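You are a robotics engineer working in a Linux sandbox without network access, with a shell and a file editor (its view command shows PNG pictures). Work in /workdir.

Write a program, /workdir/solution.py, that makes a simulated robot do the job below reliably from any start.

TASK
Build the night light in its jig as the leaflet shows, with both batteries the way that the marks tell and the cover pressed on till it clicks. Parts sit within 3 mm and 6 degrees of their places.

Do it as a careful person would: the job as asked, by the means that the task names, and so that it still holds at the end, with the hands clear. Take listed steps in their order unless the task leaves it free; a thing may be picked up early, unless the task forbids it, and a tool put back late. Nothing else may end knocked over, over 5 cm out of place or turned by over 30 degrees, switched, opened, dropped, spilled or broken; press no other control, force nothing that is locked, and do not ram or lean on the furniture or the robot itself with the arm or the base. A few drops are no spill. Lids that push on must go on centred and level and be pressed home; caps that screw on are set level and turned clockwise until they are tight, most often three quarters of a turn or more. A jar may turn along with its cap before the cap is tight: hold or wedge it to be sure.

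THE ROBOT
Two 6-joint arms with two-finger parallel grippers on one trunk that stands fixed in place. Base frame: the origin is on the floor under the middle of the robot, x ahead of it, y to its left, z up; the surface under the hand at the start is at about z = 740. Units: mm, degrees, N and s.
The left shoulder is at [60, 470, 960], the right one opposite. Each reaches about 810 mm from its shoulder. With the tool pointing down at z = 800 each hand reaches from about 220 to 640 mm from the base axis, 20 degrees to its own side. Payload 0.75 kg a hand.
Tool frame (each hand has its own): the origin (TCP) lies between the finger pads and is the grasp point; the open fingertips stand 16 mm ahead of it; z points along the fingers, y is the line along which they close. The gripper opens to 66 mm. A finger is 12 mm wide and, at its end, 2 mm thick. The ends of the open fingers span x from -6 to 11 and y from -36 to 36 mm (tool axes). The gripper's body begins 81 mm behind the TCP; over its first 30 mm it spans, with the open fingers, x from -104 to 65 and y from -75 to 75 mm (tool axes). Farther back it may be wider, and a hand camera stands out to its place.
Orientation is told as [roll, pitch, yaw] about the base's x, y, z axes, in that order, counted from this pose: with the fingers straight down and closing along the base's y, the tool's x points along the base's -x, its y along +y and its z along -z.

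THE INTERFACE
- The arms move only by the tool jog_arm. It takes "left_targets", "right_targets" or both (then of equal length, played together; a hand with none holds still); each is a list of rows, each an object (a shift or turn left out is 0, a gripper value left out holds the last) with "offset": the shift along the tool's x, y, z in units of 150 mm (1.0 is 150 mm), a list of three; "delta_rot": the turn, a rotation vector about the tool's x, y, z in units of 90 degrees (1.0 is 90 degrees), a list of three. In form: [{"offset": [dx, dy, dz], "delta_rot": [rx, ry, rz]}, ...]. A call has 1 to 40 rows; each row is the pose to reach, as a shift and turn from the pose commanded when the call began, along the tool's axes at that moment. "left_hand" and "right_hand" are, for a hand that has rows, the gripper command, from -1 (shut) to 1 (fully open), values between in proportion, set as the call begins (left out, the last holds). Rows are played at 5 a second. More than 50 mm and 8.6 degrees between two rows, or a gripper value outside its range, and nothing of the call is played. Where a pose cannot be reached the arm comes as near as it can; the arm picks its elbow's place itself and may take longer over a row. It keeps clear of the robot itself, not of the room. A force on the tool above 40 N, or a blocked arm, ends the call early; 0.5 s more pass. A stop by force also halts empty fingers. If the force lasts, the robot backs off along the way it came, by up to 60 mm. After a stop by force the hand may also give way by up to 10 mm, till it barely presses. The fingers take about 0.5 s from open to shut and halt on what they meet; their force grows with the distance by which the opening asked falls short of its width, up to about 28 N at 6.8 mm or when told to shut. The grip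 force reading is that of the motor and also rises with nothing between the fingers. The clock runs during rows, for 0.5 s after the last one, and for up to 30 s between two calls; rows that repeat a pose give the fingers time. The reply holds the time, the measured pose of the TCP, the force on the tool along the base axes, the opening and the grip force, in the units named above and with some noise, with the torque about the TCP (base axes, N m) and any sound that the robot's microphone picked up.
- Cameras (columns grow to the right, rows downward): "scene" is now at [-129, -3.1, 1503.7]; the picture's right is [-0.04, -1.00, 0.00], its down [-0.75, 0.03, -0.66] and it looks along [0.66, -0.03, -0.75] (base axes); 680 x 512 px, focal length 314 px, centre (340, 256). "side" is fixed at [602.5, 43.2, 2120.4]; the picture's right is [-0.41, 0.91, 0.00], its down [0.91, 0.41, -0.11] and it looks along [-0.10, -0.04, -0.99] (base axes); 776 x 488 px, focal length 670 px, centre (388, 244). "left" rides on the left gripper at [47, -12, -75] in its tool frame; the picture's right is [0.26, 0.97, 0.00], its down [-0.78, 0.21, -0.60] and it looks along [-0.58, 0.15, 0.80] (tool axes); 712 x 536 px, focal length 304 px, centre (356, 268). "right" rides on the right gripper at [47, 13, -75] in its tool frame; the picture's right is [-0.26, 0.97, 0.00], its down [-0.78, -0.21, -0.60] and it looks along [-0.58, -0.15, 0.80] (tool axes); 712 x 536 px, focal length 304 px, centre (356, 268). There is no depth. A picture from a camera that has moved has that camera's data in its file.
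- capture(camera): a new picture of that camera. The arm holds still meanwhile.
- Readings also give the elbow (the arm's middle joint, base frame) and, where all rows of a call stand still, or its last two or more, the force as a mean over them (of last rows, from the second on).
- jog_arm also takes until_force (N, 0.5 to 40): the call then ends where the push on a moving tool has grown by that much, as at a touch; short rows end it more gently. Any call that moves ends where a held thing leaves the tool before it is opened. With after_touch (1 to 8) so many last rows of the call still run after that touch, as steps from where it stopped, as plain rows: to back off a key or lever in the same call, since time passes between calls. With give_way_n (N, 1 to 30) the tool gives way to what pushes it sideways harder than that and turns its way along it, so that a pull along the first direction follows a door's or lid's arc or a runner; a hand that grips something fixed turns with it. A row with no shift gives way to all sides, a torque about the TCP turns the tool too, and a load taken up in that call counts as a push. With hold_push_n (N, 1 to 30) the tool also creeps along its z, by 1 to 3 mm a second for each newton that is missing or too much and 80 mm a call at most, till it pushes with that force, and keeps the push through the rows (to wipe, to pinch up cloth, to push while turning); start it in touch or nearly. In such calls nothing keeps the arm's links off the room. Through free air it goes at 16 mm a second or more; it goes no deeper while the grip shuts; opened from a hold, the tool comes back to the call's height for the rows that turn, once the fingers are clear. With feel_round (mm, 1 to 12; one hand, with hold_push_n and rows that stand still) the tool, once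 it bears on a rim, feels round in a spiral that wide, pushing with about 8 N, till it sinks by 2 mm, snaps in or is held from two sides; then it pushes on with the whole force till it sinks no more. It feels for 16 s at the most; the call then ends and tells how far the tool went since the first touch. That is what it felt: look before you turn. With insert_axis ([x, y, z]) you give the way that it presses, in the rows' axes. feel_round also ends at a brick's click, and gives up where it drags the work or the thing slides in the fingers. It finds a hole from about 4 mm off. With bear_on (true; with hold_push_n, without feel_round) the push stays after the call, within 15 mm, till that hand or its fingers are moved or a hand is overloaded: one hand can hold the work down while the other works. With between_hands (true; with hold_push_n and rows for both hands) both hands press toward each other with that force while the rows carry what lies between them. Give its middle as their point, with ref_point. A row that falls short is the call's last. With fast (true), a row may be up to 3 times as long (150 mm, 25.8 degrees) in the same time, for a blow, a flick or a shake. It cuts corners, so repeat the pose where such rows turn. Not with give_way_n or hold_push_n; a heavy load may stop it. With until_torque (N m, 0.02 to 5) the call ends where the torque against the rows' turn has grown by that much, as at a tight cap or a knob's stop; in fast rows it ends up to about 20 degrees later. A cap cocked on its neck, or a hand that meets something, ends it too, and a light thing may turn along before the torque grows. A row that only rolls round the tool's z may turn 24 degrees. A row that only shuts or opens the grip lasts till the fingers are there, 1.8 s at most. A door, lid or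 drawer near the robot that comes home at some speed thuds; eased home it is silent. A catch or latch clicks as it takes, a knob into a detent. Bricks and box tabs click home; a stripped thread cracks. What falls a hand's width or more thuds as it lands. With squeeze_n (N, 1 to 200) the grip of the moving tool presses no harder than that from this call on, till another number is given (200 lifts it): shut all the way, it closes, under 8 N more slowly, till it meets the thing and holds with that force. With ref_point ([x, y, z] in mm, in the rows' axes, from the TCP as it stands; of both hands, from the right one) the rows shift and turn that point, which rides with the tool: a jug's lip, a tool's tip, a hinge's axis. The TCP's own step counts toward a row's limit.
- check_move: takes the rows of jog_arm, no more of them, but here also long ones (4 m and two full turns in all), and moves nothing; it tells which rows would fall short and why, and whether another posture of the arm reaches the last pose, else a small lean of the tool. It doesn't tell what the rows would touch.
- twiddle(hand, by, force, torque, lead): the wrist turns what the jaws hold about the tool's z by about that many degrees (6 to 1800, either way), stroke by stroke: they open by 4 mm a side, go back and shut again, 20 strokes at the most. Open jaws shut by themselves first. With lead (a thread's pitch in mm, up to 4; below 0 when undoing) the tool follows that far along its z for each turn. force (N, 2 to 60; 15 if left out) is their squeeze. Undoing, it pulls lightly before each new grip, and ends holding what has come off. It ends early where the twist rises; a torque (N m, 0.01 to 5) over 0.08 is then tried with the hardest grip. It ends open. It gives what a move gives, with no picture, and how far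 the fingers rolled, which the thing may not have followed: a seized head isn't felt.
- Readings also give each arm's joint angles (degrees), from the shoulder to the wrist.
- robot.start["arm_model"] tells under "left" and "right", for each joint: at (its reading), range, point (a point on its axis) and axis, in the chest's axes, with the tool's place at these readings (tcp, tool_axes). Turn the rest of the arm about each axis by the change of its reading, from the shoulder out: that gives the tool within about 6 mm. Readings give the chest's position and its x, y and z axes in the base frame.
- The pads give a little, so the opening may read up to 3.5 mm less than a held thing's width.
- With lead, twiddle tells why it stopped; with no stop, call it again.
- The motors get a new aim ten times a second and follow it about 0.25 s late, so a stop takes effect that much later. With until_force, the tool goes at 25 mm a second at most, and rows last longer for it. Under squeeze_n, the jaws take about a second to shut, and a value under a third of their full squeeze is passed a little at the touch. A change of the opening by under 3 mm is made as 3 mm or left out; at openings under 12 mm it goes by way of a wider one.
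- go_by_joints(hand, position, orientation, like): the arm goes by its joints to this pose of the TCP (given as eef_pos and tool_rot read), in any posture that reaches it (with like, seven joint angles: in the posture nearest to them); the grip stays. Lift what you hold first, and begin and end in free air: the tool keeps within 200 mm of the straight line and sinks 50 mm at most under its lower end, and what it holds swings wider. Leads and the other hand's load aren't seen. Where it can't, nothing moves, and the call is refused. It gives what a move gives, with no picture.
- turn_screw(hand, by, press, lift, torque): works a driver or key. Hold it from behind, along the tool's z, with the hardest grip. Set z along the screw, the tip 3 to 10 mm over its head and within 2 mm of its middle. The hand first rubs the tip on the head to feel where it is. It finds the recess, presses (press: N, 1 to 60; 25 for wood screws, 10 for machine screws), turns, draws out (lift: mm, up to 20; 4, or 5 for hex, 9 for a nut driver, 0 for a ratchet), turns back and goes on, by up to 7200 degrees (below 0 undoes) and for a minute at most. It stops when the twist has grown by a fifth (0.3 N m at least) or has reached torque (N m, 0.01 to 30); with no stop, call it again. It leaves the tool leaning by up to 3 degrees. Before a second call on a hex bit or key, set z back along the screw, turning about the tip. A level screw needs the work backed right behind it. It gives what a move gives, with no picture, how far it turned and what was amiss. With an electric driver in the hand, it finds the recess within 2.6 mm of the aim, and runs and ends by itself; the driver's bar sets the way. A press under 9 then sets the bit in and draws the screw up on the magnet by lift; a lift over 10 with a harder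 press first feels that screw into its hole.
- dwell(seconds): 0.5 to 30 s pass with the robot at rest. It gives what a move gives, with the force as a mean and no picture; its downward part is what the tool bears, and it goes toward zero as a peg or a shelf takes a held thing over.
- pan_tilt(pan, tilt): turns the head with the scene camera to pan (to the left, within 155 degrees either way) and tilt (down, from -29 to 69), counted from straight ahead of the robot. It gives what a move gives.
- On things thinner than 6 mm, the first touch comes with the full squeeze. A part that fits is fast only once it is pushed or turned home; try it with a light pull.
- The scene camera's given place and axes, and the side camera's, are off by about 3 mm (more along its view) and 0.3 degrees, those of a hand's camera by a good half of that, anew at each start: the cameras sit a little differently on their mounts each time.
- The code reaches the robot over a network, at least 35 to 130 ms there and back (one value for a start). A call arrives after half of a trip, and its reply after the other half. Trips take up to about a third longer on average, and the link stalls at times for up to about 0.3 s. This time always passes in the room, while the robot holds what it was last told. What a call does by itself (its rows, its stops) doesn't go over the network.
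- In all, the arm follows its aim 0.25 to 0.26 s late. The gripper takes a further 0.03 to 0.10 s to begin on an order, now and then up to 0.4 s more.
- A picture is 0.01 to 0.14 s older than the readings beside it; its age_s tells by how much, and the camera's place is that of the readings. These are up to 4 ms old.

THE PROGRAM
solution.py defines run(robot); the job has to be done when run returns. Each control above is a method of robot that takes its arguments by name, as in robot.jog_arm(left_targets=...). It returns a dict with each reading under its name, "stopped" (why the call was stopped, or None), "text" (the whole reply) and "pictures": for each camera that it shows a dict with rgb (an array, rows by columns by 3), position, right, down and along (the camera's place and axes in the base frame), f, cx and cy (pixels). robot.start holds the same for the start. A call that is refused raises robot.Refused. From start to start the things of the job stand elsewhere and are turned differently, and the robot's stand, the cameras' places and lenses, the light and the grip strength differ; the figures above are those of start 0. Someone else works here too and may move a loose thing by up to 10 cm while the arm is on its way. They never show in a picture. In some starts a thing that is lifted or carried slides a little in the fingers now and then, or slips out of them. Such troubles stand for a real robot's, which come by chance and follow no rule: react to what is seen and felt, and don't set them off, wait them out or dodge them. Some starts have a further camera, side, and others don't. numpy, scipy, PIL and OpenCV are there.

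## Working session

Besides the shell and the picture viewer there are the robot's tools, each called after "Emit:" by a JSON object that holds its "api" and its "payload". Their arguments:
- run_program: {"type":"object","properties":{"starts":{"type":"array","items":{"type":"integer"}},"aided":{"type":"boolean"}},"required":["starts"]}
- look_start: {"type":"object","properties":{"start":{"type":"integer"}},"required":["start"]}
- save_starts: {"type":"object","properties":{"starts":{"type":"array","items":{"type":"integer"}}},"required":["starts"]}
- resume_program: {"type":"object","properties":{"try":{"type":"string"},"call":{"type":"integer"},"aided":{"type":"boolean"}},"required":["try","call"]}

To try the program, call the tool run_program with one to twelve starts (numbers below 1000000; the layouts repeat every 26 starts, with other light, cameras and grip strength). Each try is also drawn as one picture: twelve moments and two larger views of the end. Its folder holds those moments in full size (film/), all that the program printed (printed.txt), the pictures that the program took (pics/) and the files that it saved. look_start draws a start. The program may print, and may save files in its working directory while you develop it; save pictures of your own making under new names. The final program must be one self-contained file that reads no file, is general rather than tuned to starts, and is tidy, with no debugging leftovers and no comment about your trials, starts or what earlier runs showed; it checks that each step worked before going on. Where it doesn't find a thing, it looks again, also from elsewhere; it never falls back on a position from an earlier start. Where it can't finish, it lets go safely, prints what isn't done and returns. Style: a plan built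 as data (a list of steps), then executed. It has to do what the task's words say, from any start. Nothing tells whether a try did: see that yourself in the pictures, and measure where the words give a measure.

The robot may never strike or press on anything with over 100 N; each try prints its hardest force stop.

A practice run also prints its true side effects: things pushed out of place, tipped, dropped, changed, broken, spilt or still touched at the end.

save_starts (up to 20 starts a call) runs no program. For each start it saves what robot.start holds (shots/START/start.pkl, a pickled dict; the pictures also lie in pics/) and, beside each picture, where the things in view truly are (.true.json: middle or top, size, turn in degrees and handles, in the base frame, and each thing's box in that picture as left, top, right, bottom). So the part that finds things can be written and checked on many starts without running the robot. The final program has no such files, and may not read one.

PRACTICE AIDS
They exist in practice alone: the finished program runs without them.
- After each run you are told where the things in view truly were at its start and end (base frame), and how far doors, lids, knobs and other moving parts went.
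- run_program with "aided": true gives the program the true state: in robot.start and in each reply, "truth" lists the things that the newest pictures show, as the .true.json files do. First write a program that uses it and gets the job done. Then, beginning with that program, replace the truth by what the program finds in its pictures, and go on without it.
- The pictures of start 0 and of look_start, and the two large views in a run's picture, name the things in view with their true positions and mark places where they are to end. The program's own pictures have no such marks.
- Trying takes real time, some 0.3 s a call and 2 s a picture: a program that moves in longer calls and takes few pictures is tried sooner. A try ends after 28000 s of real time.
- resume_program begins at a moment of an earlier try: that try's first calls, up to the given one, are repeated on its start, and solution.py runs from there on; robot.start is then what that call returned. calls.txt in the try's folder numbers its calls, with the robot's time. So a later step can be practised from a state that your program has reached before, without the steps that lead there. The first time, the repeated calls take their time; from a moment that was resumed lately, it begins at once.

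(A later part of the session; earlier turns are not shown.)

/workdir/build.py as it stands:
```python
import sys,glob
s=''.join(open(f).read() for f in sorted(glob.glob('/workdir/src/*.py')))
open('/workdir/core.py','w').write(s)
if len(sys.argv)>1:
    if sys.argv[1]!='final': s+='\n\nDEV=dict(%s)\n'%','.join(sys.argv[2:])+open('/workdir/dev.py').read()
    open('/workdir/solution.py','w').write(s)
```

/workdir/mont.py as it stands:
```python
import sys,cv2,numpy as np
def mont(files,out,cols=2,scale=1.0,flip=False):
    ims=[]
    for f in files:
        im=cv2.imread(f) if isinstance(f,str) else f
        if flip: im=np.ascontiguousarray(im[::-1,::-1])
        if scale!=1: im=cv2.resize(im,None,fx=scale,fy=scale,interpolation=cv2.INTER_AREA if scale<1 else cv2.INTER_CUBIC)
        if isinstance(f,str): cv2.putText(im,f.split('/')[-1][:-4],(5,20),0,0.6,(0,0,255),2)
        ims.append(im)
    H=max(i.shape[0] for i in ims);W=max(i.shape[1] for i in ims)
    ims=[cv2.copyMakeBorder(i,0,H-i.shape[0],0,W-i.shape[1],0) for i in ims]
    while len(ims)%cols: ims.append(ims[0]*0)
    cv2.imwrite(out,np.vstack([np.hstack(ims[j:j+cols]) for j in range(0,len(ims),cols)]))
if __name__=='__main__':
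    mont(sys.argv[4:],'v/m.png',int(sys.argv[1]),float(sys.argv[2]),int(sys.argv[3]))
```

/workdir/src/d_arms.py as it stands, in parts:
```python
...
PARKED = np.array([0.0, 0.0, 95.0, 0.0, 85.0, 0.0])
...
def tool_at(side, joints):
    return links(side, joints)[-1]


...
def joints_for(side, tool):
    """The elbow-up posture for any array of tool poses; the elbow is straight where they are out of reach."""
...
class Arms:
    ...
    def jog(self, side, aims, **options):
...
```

```bash
cd /workdir && grep -n -A3 "^ look" runs/015_start3/printed.txt | sed -n '/look 19/,/look 36/p' | cut -c1-170 | grep -v '^--' | head -70; python ov.py 015_start3 19 20 21 22 29 30 cols=3 scale=0.8
```

```text
75: look 19 (#66) right
76-    light bar True share 0.91 of 742 surprise 0.6 moved [-0.4 -0.1 -1.4 -0.8  4.4  0. ] vs truth [  1.8 -12.4  -2.5] 1.2
77: look 20 (#67) left
78-    jig False share 0.31 of 247 surprise 2.4 moved [0. 0. 0. 0. 0. 0.] vs truth [ 1.5 -0.8 -2.3] 1.0
79-    light bar True share 0.81 of 368 surprise 2.2 moved [  6.9   1.4 -10.3   1.5  -1.3   0.1] vs truth [  0.8  -6.6 -11.9] 1.3
80-   error [ -3.1    0.3  -14.16  -0.64  -3.24  -0.34]
82: look 21 (#73) right
83-    light bar True share 0.91 of 742 surprise 2.0 moved [-6.5 -0.7 10.  -1.3  1.2 -0.1] vs truth [  0.8 -13.3  -3.5] 0.8
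84: look 22 (#74) left
85-    jig False share 0.38 of 260 surprise 2.3 moved [0. 0. 0. 0. 0. 0.] vs truth [ 1.1 -1.  -2.4] 0.9
86-    light bar True share 0.86 of 330 surprise 1.8 moved [ 5.9  0.5 -9.2  1.3 -1.1  0.2] vs truth [  0.4  -7.9 -12.4] 1.0
87-   error [  2.07  -0.82 -18.54  -0.35   0.06  -0.08]
89: look 23 (#79) right
90-    light bar True share 0.91 of 746 surprise 1.8 moved [-5.5 -0.2  8.8 -1.3  1.  -0.1] vs truth [  1.3 -13.2  -3.2] 0.6
91: look 24 (#80) left
92-    jig False share 0.38 of 248 surprise 2.2 moved [0. 0. 0. 0. 0. 0.] vs truth [ 1.  -1.  -2.5] 0.9
93-    light bar True share 0.87 of 327 surprise 1.8 moved [ 5.6  0.8 -8.9  1.4 -1.   0.1] vs truth [  0.7  -8.1 -11.8] 0.7
94-   error [  0.09   0.55 -13.23  -0.66   0.28   0.11]
96: look 25 (#85) right
97-    light bar True share 0.91 of 748 surprise 1.7 moved [-5.3 -0.4  8.6 -1.4  1.  -0.1] vs truth [  0.8 -12.8  -2.7] 0.6
98: look 26 (#86) left
99-    jig False share 0.45 of 241 surprise 2.1 moved [0. 0. 0. 0. 0. 0.] vs truth [ 0.8 -1.1 -2.6] 0.8
100-    light bar True share 0.81 of 356 surprise 1.6 moved [ 5.2  0.6 -8.   1.3 -0.9  0.1] vs truth [  0.3  -8.1 -10.5] 0.7
101-   error [ 1.1  -1.71 -9.59 -0.81 -0.04  0.12]
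103: look 27 (#88) right
104-    light bar True share 0.91 of 765 surprise 1.6 moved [-4.9 -0.3  8.  -1.3  0.5 -0.1] vs truth [  1.1 -12.7  -3.4] 0.6
105: look 28 (#89) left
106-    jig False share 0.43 of 255 surprise 1.9 moved [0. 0. 0. 0. 0. 0.] vs truth [ 0.7 -1.1 -2.6] 0.8
107-    light bar True share 0.81 of 346 surprise 1.6 moved [ 4.9  0.6 -7.7  1.3 -0.9  0. ] vs truth [  0.7  -8.1 -10.9] 0.6
108-   error [ 0.99 -1.   -1.27  0.05  0.88  0.21]
111: look 29 (#91) right
112-    light bar True share 0.88 of 779 surprise 1.6 moved [-4.5 -0.3  8.5 -0.8 -2.1 -0.1] vs truth [  0.6 -13.1  -4.3] 0.8
113: look 30 (#92) left
114-    light bar True share 0.80 of 334 surprise 1.2 moved [ 4.3 -0.3 -5.9  0.9 -0.6  0.1] vs truth [ 0.8 -8.8 -9.9] 0.9
115-   error [-2.6   1.47  1.79  0.62  4.49 -0.15]
116-   push/relax () {} moved [0.45 0.66 0.5 ] F [-1.2, 0.1, -1.4] | 
117: look 31 (#94) right
118-    light bar True share 0.88 of 787 surprise 1.2 moved [-4.   0.4  5.8 -1.   0.6 -0.1] vs truth [  0.1 -13.9  -4.8] 0.7
119: look 32 (#95) left
120-    light bar True share 0.81 of 334 surprise 1.1 moved [ 4.2 -0.2 -4.4  1.  -0.5  0.1] vs truth [ 0.3 -9.6 -8.9] 0.7
121-   error [-3.03  2.18 -0.25  0.75  4.48 -0.06]
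122- - release right #95
123: look 33 (#98) right
124-    light bar False share 0.29 of 560 surprise 3.2 moved [0. 0. 0. 0. 0. 0.] vs truth [-24.5 -12.6  11.4] -0.2
125: look 34 (#99) left
126-    light bar False share 0.17 of 286 surprise 2.6 moved [0. 0. 0. 0. 0. 0.] vs truth [-24.7 -13.   12.3] -0.2
127-   error [-2.77  2.29 -1.57  0.91  4.21 -0.12]
128-== seat cover #99
131: look 35 (#101) left
132-    cover True share 0.98 of 446 surprise 2.8 moved [-4.2 -2.8 -7.2  9.4  0.4  2.6] vs truth [-0.2  2.8 -8.2] 0.7
133-   plan cover left w56/66 cost 1.7 along -10 z 28 lean -30 cam up roll 0/0 REST [340.  60.] -90 (1 s)
134- - pick cover #101
136: look 36 (#105) left
```

View /workdir/v/m.png

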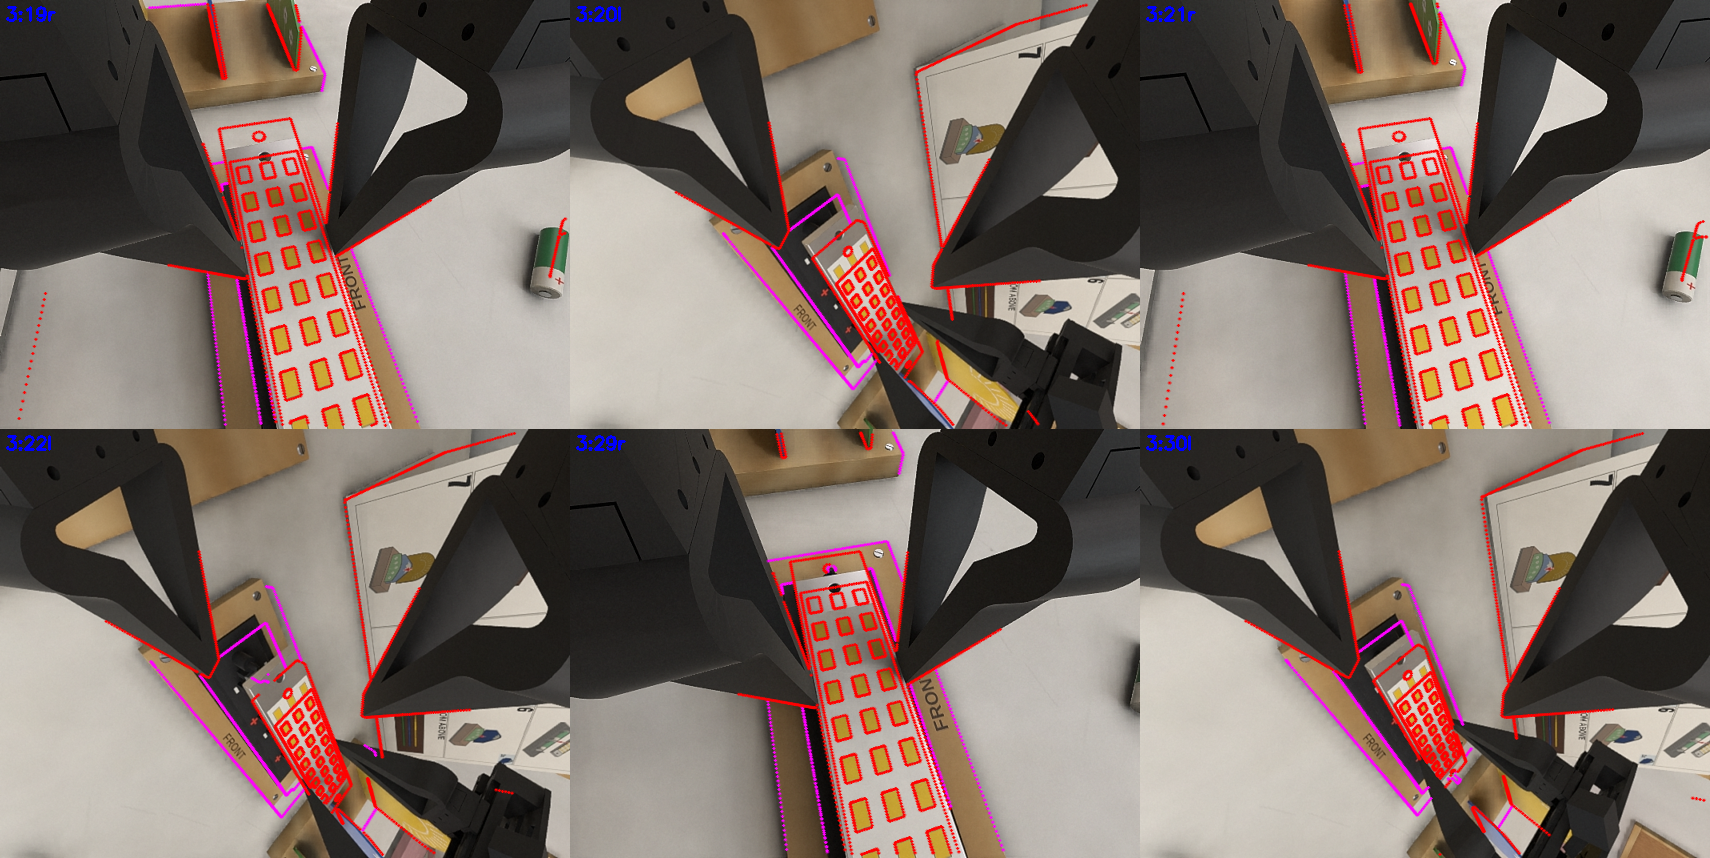

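```bash
cd /workdir && grep -A2 "^ look" runs/015_start3/printed.txt | sed -n '/look 9 /,/look 19/p' | cut -c1-170 | grep -e look -e "light bar"; ls runs/015_start10/film; python ov.py 015_start3 20 key=before 015_start10 56 cols=2 scale=1; python - <<'E'
import cv2
a=cv2.imread('/workdir/v/m.png');f=cv2.imread('/workdir/runs/015_start10/film.png')[600:]
import numpy as np
f=cv2.resize(f,(a.shape[1],int(f.shape[0]*a.shape[1]/f.shape[1])));cv2.imwrite('/workdir/v/m.png',np.vstack([a,f]))
E
```

```text
 look 9 (#24) left
    light bar True share 0.75 of 515 surprise 1.3 moved [-10.   -3.3  -0.3  -0.5   0.7  -0. ] vs truth [-1.1 -7.  -5.9] 0.6
   plan light bar left w36/47 cost 1.6 along -0 z 2 lean -6 cam up roll 0/0 REST [340.  60.] -90 (4 s)
 look 10 (#27) left
    light bar True share 0.85 of 622 surprise 0.5 moved [ 0.3  0.9  1.3  0.6 -0.9 -0. ] vs truth [-0.2 -6.8 -8.2] 0.9
 look 11 (#29) left
    light bar True share 0.85 of 638 surprise 3.4 moved [ 0.1 -0.1  0.4  0.   0.  -0. ] vs truth [  0.7  -6.6 -10.4] 1.1
 look 12 (#32) left
    light bar True share 0.83 of 612 surprise 3.4 moved [-0.2  0.4  0.8 -0.1  0.2  0. ] vs truth [  1.2  -6.9 -11.7] 1.2
 look 13 (#38) left
    light bar True share 0.83 of 633 surprise 0.7 moved [ 0.6  0.3  0.4 -0.3  0.  -0.1] vs truth [  1.2  -6.6 -11.5] 1.3
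 - lay_down light bar #38
 look 14 (#45) left
    light bar True share 0.86 of 377 surprise 3.2 moved [ 0.3 -2.  -2.7 -0.3  0.5  0. ] vs truth [  4.3 -14.4  -0.9] 0.6
   plan light bar right w36/47 cost 4.8 along -7 z 3 lean 12 cam up roll 0/0  (1 s)
 look 15 (#49) right
    light bar True share 0.89 of 497 surprise 3.1 moved [ 3.3  1.3 -2.5 -0.3 -0.1  0.2] vs truth [  1.5 -13.5  -0.5] 0.6
 look 16 (#53) right
    light bar True share 0.90 of 551 surprise 0.8 moved [ 0.   0.2 -0.1 -0.   0.   0. ] vs truth [  1.4 -13.7  -0.2] 0.6
 look 17 (#56) right
    light bar True share 0.90 of 614 surprise 0.6 moved [-0.1 -0.2 -0.1 -0.  -0.  -0. ] vs truth [  1.5 -13.8  -0. ] 0.6
 look 18 (#62) right
    light bar True share 0.90 of 577 surprise 0.8 moved [ 0.9  0.4 -0.1  0.2 -0.1 -0.1] vs truth [  1.5 -13.3  -1.3] 0.7
 - insert light bar #62
 look 19 (#66) right
00_0s.png
01_5s.png
02_30s.png
03_47s.png
04_66s.png
05_85s.png
06_102s.png
07_116s.png
08_136s.png
09_152s.png
10_189s.png
11_201s.png
```

View /workdir/v/m.png

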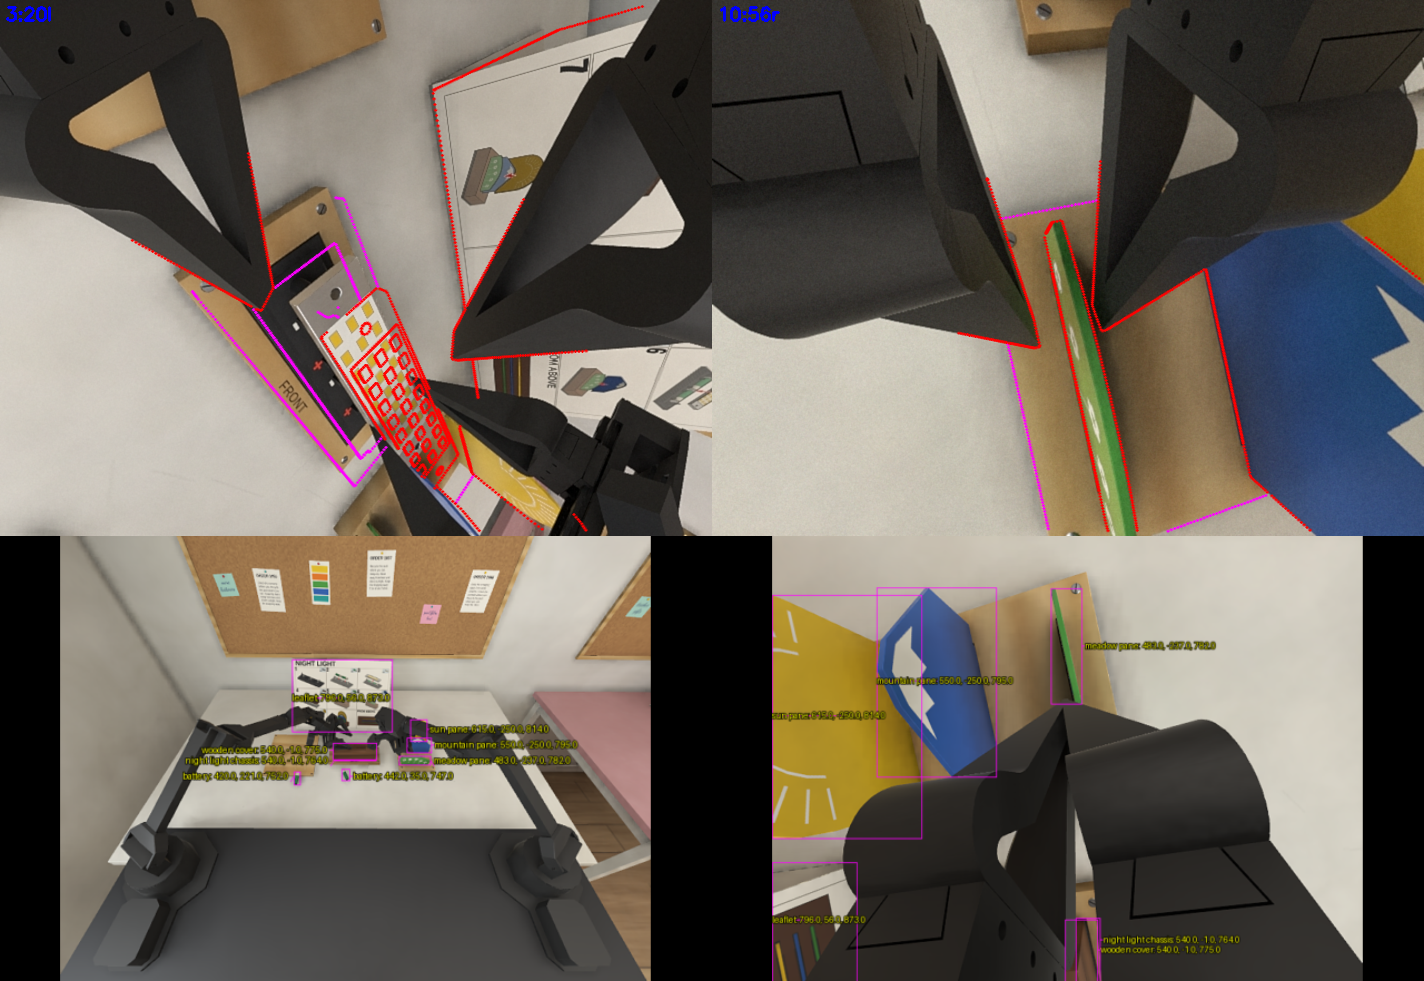

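```bash
cd /workdir && cat >> exp.py <<'E'
def e3(b):
    A=b.arms;s='left';A.go('right',PARKED)
    q=np.array([42,48,55,20,45,60.]);A.go(s,q-[2,3,0,0,0,0]);A.go(s,q)
    cmd=joints_for(s,A[s].aim);np.set_printoptions(sign=' ',floatmode='fixed')
    def go(tag,cs):
        q0=A[s].joints.copy();A.jog(s,tool_at(s,np.array(cs)));r=A.reply
        print(tag,'dq',A[s].joints-q0,'err',A[s].joints-cs[-1],'F',r['left_ft_force'])
    for i in range(2): go('still',[cmd])
    for i in range(14): cmd[5]+=1e-3*(-1)**i;go('tiny',[cmd])
    for i in range(14): cmd[4]+=0.12;go('j4x5',[cmd]*5)
    for i in range(10):
        c=cmd+[0,0,0,0,0,3];go('j5 3',[c,cmd,cmd])
    for i in range(10):
        c=cmd-[1,2.5,1.5,1.5,1.5,1.5];go('ilc',[c,c,c*.66+cmd*.34,c*.33+cmd*.67,cmd,cmd])
    for i in range(10):
        c=cmd-[1,2.5,1.5,1.5,1.5,1.5];go('ilcslow',[c]+list(np.linspace(c,cmd,14))+[cmd])
E
python build.py dev "resume=('010_start0',8)" "exp='e3'"; sed -i 's/^def e3(b):/def e3(b):\n    b.hands.park("right")/' exp.py
```

```text
(no output)
```

Emit:
{"api": "resume_program", "payload": {"try": "010_start0", "call": 21, "aided": true}}

```text
start 0: the program ran to its end; ended at 158 s after 64 calls; force stops 0; side effects: none; picture: runs/016_start0/film.png
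truly, at the start (base frame, mm): light bar middle [550.0, 260.0, 759.0], turned -90.0 degrees; meadow pane middle [485.0, -250.0, 776.0], turned -90.0 degrees; mountain pane middle [550.0, -250.0, 795.0], turned -90.0 degrees; sun pane middle [615.0, -250.0, 814.0], turned -90.0 degrees; battery middle [443.0, 81.0, 747.0], turned 162.0 degrees; battery middle [453.0, 10.0, 747.0], turned -8.0 degrees; wooden cover middle [620.0, 260.0, 769.0], turned -89.0 degrees
truly, at the end (base frame, mm): light bar middle [550.0, 260.0, 759.0], turned -90.0 degrees; meadow pane middle [485.0, -250.0, 776.0], turned -90.0 degrees; mountain pane middle [550.0, -250.0, 795.0], turned -90.0 degrees; sun pane middle [615.0, -250.0, 814.0], turned -90.0 degrees; battery middle [443.0, 81.0, 747.0], turned 162.0 degrees; battery middle [453.0, 10.0, 747.0], turned -8.0 degrees; wooden cover middle [620.0, 260.0, 769.0], turned -89.0 degrees; night light chassis middle [540.0, 0.0, 764.0], turned -90.0 degrees; leaflet middle [876.0, -5.0, 873.0], turned -82.0 degrees
0.9, 0.8]
j5 3 dq [-0.01  0.00 -0.01 -0.00 -0.02  0.41] err [-0.02  1.03  0.85 -0.00  0.07  0.28] F [1.6, -0.8, 1.0]
ilc dq [-0.22 -0.40 -0.59  0.00 -0.11 -0.71] err [-0.24  0.64  0.26 -0.00 -0.03 -0.43] F [0.7, -1.5, 3.0]
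ilc dq [-0.01 -0.13  0.00 -0.07  0.12 -0.09] err [-0.25  0.50  0.26 -0.07  0.09 -0.51] F [1.2, 0.4, 3.4]
ilc dq [-0.01 -0.13  0.30 -0.20 -0.28  0.20] err [-0.26  0.37  0.56 -0.27 -0.19 -0.32] F [1.0, -1.4, 3.1]
ilc dq [ 0.10  0.04 -0.21 -0.16  0.18  0.16] err [-0.16  0.41  0.36 -0.43 -0.01 -0.16] F [1.9, -0.8, 2.0]
ilc dq [-0.13  0.21  0.02  0.43 -0.09 -0.15] err [-0.29  0.63  0.38  0.01 -0.10 -0.31] F [0.6, 0.7, 0.9]
ilc dq [ 0.05  0.27 -0.63 -0.10  0.39  0.08] err [-0.24  0.90 -0.25 -0.10  0.29 -0.23] F [-2.1, 1.8, 1.8]
ilc dq [-0.00 -0.10  0.20 -0.01 -0.00 -0.12] err [-0.24  0.80 -0.06 -0.11  0.29 -0.35] F [-0.1, 0.7, 3.6]
ilc dq [ 0.05 -0.29  0.22 -0.17 -0.19  0.02] err [-0.19  0.51  0.16 -0.28  0.09 -0.33] F [1.8, -0.9, 2.5]
ilc dq [-0.11  0.16 -0.13  0.38 -0.02 -0.19] err [-0.30  0.67  0.03  0.10  0.07 -0.52] F [-0.9, 1.5, 1.5]
ilc dq [ 0.09  0.14 -0.16 -0.09 -0.09 -0.00] err [-0.22  0.82 -0.13  0.01 -0.02 -0.52] F [1.2, -1.4, 2.6]
ilcslow dq [-0.04 -0.41  0.68 -0.18 -0.08  0.10] err [-0.26  0.41  0.55 -0.17 -0.10 -0.42] F [2.9, -1.0, 3.7]
ilcslow dq [-0.02  0.06  0.22 -0.02 -0.12  0.18] err [-0.28  0.46  0.77 -0.19 -0.23 -0.23] F [-2.9, 4.6, 1.1]
ilcslow dq [ 0.05 -0.27  0.37  0.31 -0.38 -0.18] err [-0.23  0.19  1.14  0.12 -0.61 -0.41] F [0.8, -0.3, 3.1]
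ilcslow dq [-0.04  0.63 -0.98 -0.30  0.89  0.31] err [-0.27  0.82  0.16 -0.17  0.28 -0.11] F [-5.0, 5.8, 1.5]
ilcslow dq [ 0.03 -0.50  0.61 -0.11 -0.67 -0.12] err [-0.24  0.32  0.78 -0.28 -0.40 -0.23] F [0.3, 0.8, 2.8]
ilcslow dq [ 0.07  0.20 -0.24  0.08  0.17 -0.01] err [-0.18  0.52  0.54 -0.20 -0.23 -0.24] F [2.6, -1.8, 3.2]
ilcslow dq [-0.14 -0.24  0.42  0.29 -0.07 -0.51] err [-0.31  0.28  0.96  0.08 -0.30 -0.74] F [-2.1, 1.2, 2.2]
ilcslow dq [-0.02  0.16 -0.38  0.03  0.29  0.32] err [-0.33  0.44  0.58  0.11 -0.00 -0.42] F [1.0, -0.8, 1.8]
ilcslow dq [ 0.07  0.04  0.24 -0.10 -0.23  0.18] err [-0.26  0.48  0.82  0.01 -0.23 -0.24] F [-4.3, 5.3, 1.4]
ilcslow dq [ 0.01  0.02 -0.44 -0.21  0.03 -0.09] err [-0.25  0.50  0.38 -0.19 -0.20 -0.33] F [2.3, -0.9, 3.3]
left offsets [-0.09  0.19 -0.15  1.15 -1.39  0.42] mount [ 0.56  0.07 -1.68  0.15 -0.01 -0.06]
right offsets [ 0.50  0.29 -0.06 -2.60 -0.09  1.11] mount [ 0.04  1.72 -0.96  0.07 -0.08  0.21]
calls 85 pictures 0 real 111 cpu 1
```

```bash
cd /workdir && cat runs/016_start0/printed.txt | cut -c1-140 | head -62
```

```text
resumed at call 21
still dq [ 0.02  0.03 -0.01  0.02  0.01  0.02] err [-0.07  0.62  1.07  0.20  0.19 -0.22] F [-11.8, 11.0, -0.2]
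still dq [ 0.01 -0.00  0.00 -0.02 -0.03 -0.02] err [-0.06  0.62  1.07  0.18  0.16 -0.24] F [-10.5, 9.7, 1.1]
tiny dq [-0.00  0.05 -0.09  0.00  0.03  0.00] err [-0.06  0.67  0.98  0.18  0.18 -0.24] F [-10.7, 9.2, 1.3]
tiny dq [ 0.01  0.01 -0.02 -0.06 -0.01  0.02] err [-0.05  0.67  0.96  0.12  0.17 -0.21] F [-9.8, 8.4, -0.1]
tiny dq [ 0.00  0.03 -0.03  0.00 -0.02  0.00] err [-0.05  0.70  0.94  0.12  0.15 -0.21] F [-10.0, 9.2, 0.5]
tiny dq [-0.00  0.00 -0.01 -0.00 -0.00 -0.00] err [-0.05  0.70  0.93  0.12  0.15 -0.21] F [-9.4, 7.9, 0.2]
tiny dq [-0.00  0.03 -0.07 -0.00  0.02  0.00] err [-0.05  0.73  0.86  0.12  0.17 -0.21] F [-9.1, 9.3, 0.4]
tiny dq [ 0.00  0.00  0.00  0.00  0.00  0.00] err [-0.05  0.73  0.86  0.12  0.17 -0.21] F [-8.5, 8.3, 1.0]
tiny dq [ 0.00  0.01 -0.01  0.00 -0.01  0.00] err [-0.05  0.74  0.85  0.12  0.16 -0.21] F [-8.2, 7.7, 1.5]
tiny dq [ 0.01 -0.00 -0.00 -0.02  0.00  0.07] err [-0.05  0.74  0.84  0.10  0.16 -0.14] F [-7.2, 6.8, 0.8]
tiny dq [ 0.00  0.03 -0.06  0.01  0.00  0.00] err [-0.04  0.77  0.79  0.11  0.16 -0.14] F [-7.4, 7.4, 1.1]
tiny dq [-0.01  0.03 -0.03  0.00  0.00 -0.00] err [-0.05  0.80  0.75  0.11  0.16 -0.14] F [-7.2, 7.4, 0.4]
tiny dq [ 0.00  0.00  0.00  0.00  0.00  0.00] err [-0.05  0.80  0.75  0.11  0.16 -0.14] F [-6.8, 6.6, 1.7]
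tiny dq [ 0.01  0.00 -0.01  0.00 -0.01  0.00] err [-0.04  0.80  0.75  0.11  0.16 -0.14] F [-6.5, 6.0, -0.8]
tiny dq [-0.00  0.00 -0.01 -0.00 -0.00 -0.00] err [-0.05  0.81  0.74  0.11  0.15 -0.14] F [-6.7, 5.6, 1.3]
tiny dq [ 0.00  0.00  0.00  0.00  0.00  0.00] err [-0.05  0.81  0.74  0.11  0.15 -0.14] F [-7.2, 6.6, 0.7]
j4x5 dq [-0.00  0.03 -0.05 -0.00  0.03  0.00] err [-0.05  0.83  0.69  0.11  0.06 -0.14] F [-5.8, 5.7, 0.5]
j4x5 dq [ 0.01 -0.01 -0.00  0.00  0.29 -0.00] err [-0.04  0.83  0.68  0.11  0.23 -0.14] F [-4.3, 3.5, 0.7]
j4x5 dq [ 0.00  0.01 -0.00 -0.01 -0.01  0.00] err [-0.03  0.84  0.68  0.10  0.10 -0.14] F [-4.5, 3.5, 0.8]
j4x5 dq [ 0.01  0.05 -0.02 -0.01  0.23 -0.01] err [-0.02  0.89  0.66  0.09  0.20 -0.14] F [-4.9, 2.9, 0.7]
j4x5 dq [ 0.00  0.01  0.00 -0.00 -0.00 -0.00] err [-0.02  0.90  0.66  0.09  0.08 -0.14] F [-1.6, 2.2, 0.9]
j4x5 dq [-0.00  0.02 -0.00  0.02 -0.12  0.02] err [-0.02  0.92  0.66  0.11 -0.16 -0.12] F [4.5, -3.9, 1.3]
j4x5 dq [ 0.01 -0.02  0.08  0.00 -0.02 -0.00] err [-0.02  0.90  0.74  0.11 -0.30 -0.12] F [1.8, -2.5, 2.0]
j4x5 dq [-0.01  0.01  0.00 -0.01  0.02 -0.00] err [-0.03  0.90  0.74  0.10 -0.40 -0.12] F [2.8, -1.9, 1.1]
j4x5 dq [-0.00  0.01  0.02 -0.00  0.00 -0.00] err [-0.03  0.92  0.76  0.10 -0.52 -0.13] F [0.9, -2.4, 1.0]
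j4x5 dq [ 0.02 -0.01  0.19  0.01 -0.19 -0.01] err [-0.01  0.91  0.95  0.10 -0.83 -0.14] F [5.1, -4.7, 2.3]
j4x5 dq [-0.01  0.08 -0.48 -0.27  0.74  0.43] err [-0.01  0.99  0.47 -0.17 -0.22  0.29] F [4.0, -3.9, 2.2]
j4x5 dq [ 0.01  0.04 -0.03  0.17  0.16 -0.32] err [-0.01  1.03  0.45 -0.00 -0.17 -0.03] F [-0.6, -0.2, 1.9]
j4x5 dq [ 0.01  0.01  0.01  0.00 -0.00 -0.00] err [-0.00  1.04  0.46 -0.00 -0.29 -0.03] F [0.1, 0.2, 0.9]
j4x5 dq [ 0.00 -0.01  0.08  0.11 -0.02 -0.19] err [ 0.00  1.03  0.53  0.10 -0.44 -0.22] F [4.1, -3.8, 1.4]
j5 3 dq [-0.02 -0.01  0.03 -0.32  0.53  0.67] err [-0.02  1.03  0.57 -0.22  0.09  0.45] F [-1.1, 1.2, 0.9]
j5 3 dq [-0.02 -0.01  0.09  0.32 -0.30 -0.38] err [-0.04  1.02  0.66  0.10 -0.21  0.07] F [6.5, -6.3, 1.7]
j5 3 dq [ 0.01  0.01 -0.00  0.12  0.09 -0.28] err [-0.03  1.02  0.66  0.22 -0.12 -0.21] F [1.9, -2.3, 1.1]
j5 3 dq [ 0.02  0.01  0.11 -0.02 -0.08  0.17] err [-0.01  1.04  0.77  0.20 -0.20 -0.03] F [7.0, -6.7, 1.3]
j5 3 dq [ 0.02  0.01  0.00  0.07  0.20  0.18] err [ 0.00  1.05  0.77  0.27 -0.00  0.15] F [2.1, -1.2, 0.9]
j5 3 dq [-0.01  0.01 -0.01 -0.06 -0.04 -0.28] err [-0.01  1.06  0.76  0.21 -0.04 -0.12] F [-2.0, 0.9, 0.6]
j5 3 dq [-0.00 -0.02  0.10 -0.12 -0.29 -0.10] err [-0.01  1.04  0.86  0.08 -0.33 -0.23] F [6.4, -7.1, 1.8]
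j5 3 dq [-0.01 -0.00  0.00  0.09  0.42  0.39] err [-0.02  1.04  0.86  0.17  0.09  0.16] F [-3.6, 3.0, -0.2]
j5 3 dq [ 0.01 -0.00 -0.00 -0.18 -0.00 -0.30] err [-0.01  1.03  0.86 -0.00  0.09 -0.13] F [1.2, -0.9, 0.8]
j5 3 dq [-0.01  0.00 -0.01 -0.00 -0.02  0.41] err [-0.02  1.03  0.85 -0.00  0.07  0.28] F [1.6, -0.8, 1.0]
ilc dq [-0.22 -0.40 -0.59  0.00 -0.11 -0.71] err [-0.24  0.64  0.26 -0.00 -0.03 -0.43] F [0.7, -1.5, 3.0]
ilc dq [-0.01 -0.13  0.00 -0.07  0.12 -0.09] err [-0.25  0.50  0.26 -0.07  0.09 -0.51] F [1.2, 0.4, 3.4]
ilc dq [-0.01 -0.13  0.30 -0.20 -0.28  0.20] err [-0.26  0.37  0.56 -0.27 -0.19 -0.32] F [1.0, -1.4, 3.1]
ilc dq [ 0.10  0.04 -0.21 -0.16  0.18  0.16] err [-0.16  0.41  0.36 -0.43 -0.01 -0.16] F [1.9, -0.8, 2.0]
ilc dq [-0.13  0.21  0.02  0.43 -0.09 -0.15] err [-0.29  0.63  0.38  0.01 -0.10 -0.31] F [0.6, 0.7, 0.9]
ilc dq [ 0.05  0.27 -0.63 -0.10  0.39  0.08] err [-0.24  0.90 -0.25 -0.10  0.29 -0.23] F [-2.1, 1.8, 1.8]
ilc dq [-0.00 -0.10  0.20 -0.01 -0.00 -0.12] err [-0.24  0.80 -0.06 -0.11  0.29 -0.35] F [-0.1, 0.7, 3.6]
ilc dq [ 0.05 -0.29  0.22 -0.17 -0.19  0.02] err [-0.19  0.51  0.16 -0.28  0.09 -0.33] F [1.8, -0.9, 2.5]
ilc dq [-0.11  0.16 -0.13  0.38 -0.02 -0.19] err [-0.30  0.67  0.03  0.10  0.07 -0.52] F [-0.9, 1.5, 1.5]
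ilc dq [ 0.09  0.14 -0.16 -0.09 -0.09 -0.00] err [-0.22  0.82 -0.13  0.01 -0.02 -0.52] F [1.2, -1.4, 2.6]
ilcslow dq [-0.04 -0.41  0.68 -0.18 -0.08  0.10] err [-0.26  0.41  0.55 -0.17 -0.10 -0.42] F [2.9, -1.0, 3.7]
ilcslow dq [-0.02  0.06  0.22 -0.02 -0.12  0.18] err [-0.28  0.46  0.77 -0.19 -0.23 -0.23] F [-2.9, 4.6, 1.1]
ilcslow dq [ 0.05 -0.27  0.37  0.31 -0.38 -0.18] err [-0.23  0.19  1.14  0.12 -0.61 -0.41] F [0.8, -0.3, 3.1]
ilcslow dq [-0.04  0.63 -0.98 -0.30  0.89  0.31] err [-0.27  0.82  0.16 -0.17  0.28 -0.11] F [-5.0, 5.8, 1.5]
ilcslow dq [ 0.03 -0.50  0.61 -0.11 -0.67 -0.12] err [-0.24  0.32  0.78 -0.28 -0.40 -0.23] F [0.3, 0.8, 2.8]
ilcslow dq [ 0.07  0.20 -0.24  0.08  0.17 -0.01] err [-0.18  0.52  0.54 -0.20 -0.23 -0.24] F [2.6, -1.8, 3.2]
ilcslow dq [-0.14 -0.24  0.42  0.29 -0.07 -0.51] err [-0.31  0.28  0.96  0.08 -0.30 -0.74] F [-2.1, 1.2, 2.2]
ilcslow dq [-0.02  0.16 -0.38  0.03  0.29  0.32] err [-0.33  0.44  0.58  0.11 -0.00 -0.42] F [1.0, -0.8, 1.8]
ilcslow dq [ 0.07  0.04  0.24 -0.10 -0.23  0.18] err [-0.26  0.48  0.82  0.01 -0.23 -0.24] F [-4.3, 5.3, 1.4]
ilcslow dq [ 0.01  0.02 -0.44 -0.21  0.03 -0.09] err [-0.25  0.50  0.38 -0.19 -0.20 -0.33] F [2.3, -0.9, 3.3]
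left offsets [-0.09  0.19 -0.15  1.15 -1.39  0.42] mount [ 0.56  0.07 -1.68  0.15 -0.01 -0.06]
```

```bash
cd /workdir && sed -n '/== seat meadow/,/== seat mountain/p' runs/015_start0/printed.txt | grep -v -e "cover True" -e settle -e travel | cut -c1-150 | paste -sd' ' | sed 's/ look /\nlook /g' | sed 's/  */ /g' | cut -c1-230
```

```text
== seat meadow pane #130 - locate meadow pane #130 
look 53 (#132) right meadow pane True share 0.91 of 151 surprise 1.1 moved [ 0. -0.8 -0.1 -1.1 0. -0.1] vs truth [-0.3 -3.8 -1.4] -0.1 plan meadow pane right w3/20 cost 2.7 along -18 z 37 lean 36 cam up roll 0/0 (0 s) - pick meado
look 54 (#135) right meadow pane True share 0.84 of 148 surprise 1.3 moved [-0. 0.4 -0. 0.4 -0.1 -0. ] vs truth [ 0.2 -3.7 -1.5] -0.1 
look 55 (#139) right meadow pane True share 0.71 of 156 surprise 0.8 moved [-0. 0.1 -0. 0.2 -0. -0. ] vs truth [ 0.3 -3.7 -1.5] -0.2 
look 56 (#144) right meadow pane True share 0.90 of 203 surprise 1.1 moved [-0.1 -0.1 -0.1 0.2 0. -0.1] vs truth [ 0.2 -3.6 -1.6] -0.2 gap 1.8 
look 57 (#150) right meadow pane True share 0.91 of 145 surprise 4.8 moved [-1.9 8.7 -2.2 8.1 4.6 -0.2] vs truth [ 5.4 -3.9 -5.1] -0.5 - insert meadow pane #150 
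look 58 (#156) right meadow pane True share 0.73 of 177 surprise 1.3 moved [-2.8 -1. -4.3 0.2 10.9 -1.5] vs truth [-2.7 -2.9 -2.9] -1.6 
look 59 (#157) left meadow pane True share 0.77 of 56 surprise 4.3 moved [ 5. -4.9 6.6 -9.8 -5.4 -1.1] vs truth [-2.8 0.2 2.6] -2.2 error [ 2.5 19.65 -52.75 10.47 -5.14 2.4 ] 
look 60 (#163) right jig False share 0.39 of 94 surprise 0.5 moved [0. 0. 0. 0. 0. 0.] vs truth [ 0.2 -3.2 -1.4] -0.3 meadow pane True share 0.87 of 84 surprise 2.1 moved [-3.6 -2.5 -6. 1.8 -1.6 0.9] vs truth [ 1.5 -4.6 -1.9] -0.2
look 61 (#164) left meadow pane True share 0.87 of 49 surprise 0.7 moved [ 0.3 -0.1 -0.5 -0.1 -0.3 -0. ] vs truth [ 1.5 -5.4 -2.3] -0.2 error [ 1.47 2.8 -15.22 -1.83 2.99 -1.12] 
look 62 (#169) right meadow pane True share 0.85 of 76 surprise 0.4 moved [ 0. -0. -0. -0.1 -0. 0. ] vs truth [ 2.1 -5. -3.1] -0.3 
look 63 (#170) left meadow pane True share 1.00 of 62 surprise 0.4 moved [ 0.1 -0.1 -0.1 -0.1 -0. 0. ] vs truth [ 2.1 -5. -3.1] -0.2 error [ 1.4 -1.55 -12.03 -2.07 -0.27 -0.02] 
look 64 (#175) right meadow pane True share 0.84 of 69 surprise 0.4 moved [ 0. -0. -0. 0. -0. 0.1] vs truth [ 1.2 -5.1 -2.6] -0.4 
look 65 (#176) left meadow pane True share 0.99 of 56 surprise 0.6 moved [ 0.1 -0.1 0. -0.1 -0.1 -0. ] vs truth [ 1.3 -5.1 -2.6] -0.4 error [ -0.92 -0.32 -13.59 -2.05 0.18 0.13] push/relax (3, 3) {} moved [ 0.35 2.48 -4.39] F [5.7
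look 66 (#178) right meadow pane True share 0.80 of 70 surprise 0.6 moved [ 0. 0. -0. 0. -0.1 0.1] vs truth [ 1.7 -5.1 -3.5] -0.4 
look 67 (#179) left meadow pane True share 0.98 of 42 surprise 0.3 moved [ 0. 0. 0. 0. -0.1 -0. ] vs truth [ 1.7 -5.2 -3.5] -0.4 error [-4.81 0.55 -9.6 -1.39 1.84 0.15] push/relax (12, 2) {'feel_round': 4} moved [-5.27 -8.67 -5.44
look 68 (#181) right meadow pane True share 0.89 of 58 surprise 1.4 moved [ 4.5 -0.7 3.5 -1.9 -3.4 2. ] vs truth [ 1.4 -3.5 -2.8] -0.1 
look 69 (#182) left meadow pane True share 0.92 of 35 surprise 0.4 moved [-0.3 -0.1 -0.4 -0.2 -2. -0.1] vs truth [ 1.6 -5. -3.4] -0.1 error [-0.33 0.53 -7.01 2.71 6.45 -0.05] push/relax () {} moved [0.32 0.55 0.88] F [-11.3, -6.1,
look 70 (#184) right meadow pane True share 0.88 of 67 surprise 1.8 moved [-0.6 -0.1 -0.2 0.3 0.3 -0.2] vs truth [ 2.3 -5.3 -3.4] -0.1 
look 71 (#185) left meadow pane True share 0.79 of 39 surprise 1.7 moved [ 0.4 -0.1 0.4 0.3 -0. -0.1] vs truth [ 1.5 -5.1 -3. ] -0.2 error [ 0.06 1.37 -7.2 2.24 6.11 0.04] - release right #185 
look 72 (#188) right meadow pane True share 0.74 of 101 surprise 1.7 moved [-0.3 -0. -0.3 2.4 0.4 -0.8] vs truth [ 1.6 -7.8 4. ] -1.0 
look 73 (#189) left meadow pane True share 0.96 of 51 surprise 1.3 moved [ 1. 0.8 -6.3 -0.8 5.6 0.5] vs truth [ 0.6 -3.3 -2.1] -0.5 error [-0.76 0.13 -0.96 0.76 0.28 0.17] == seat mountain pane #189
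```

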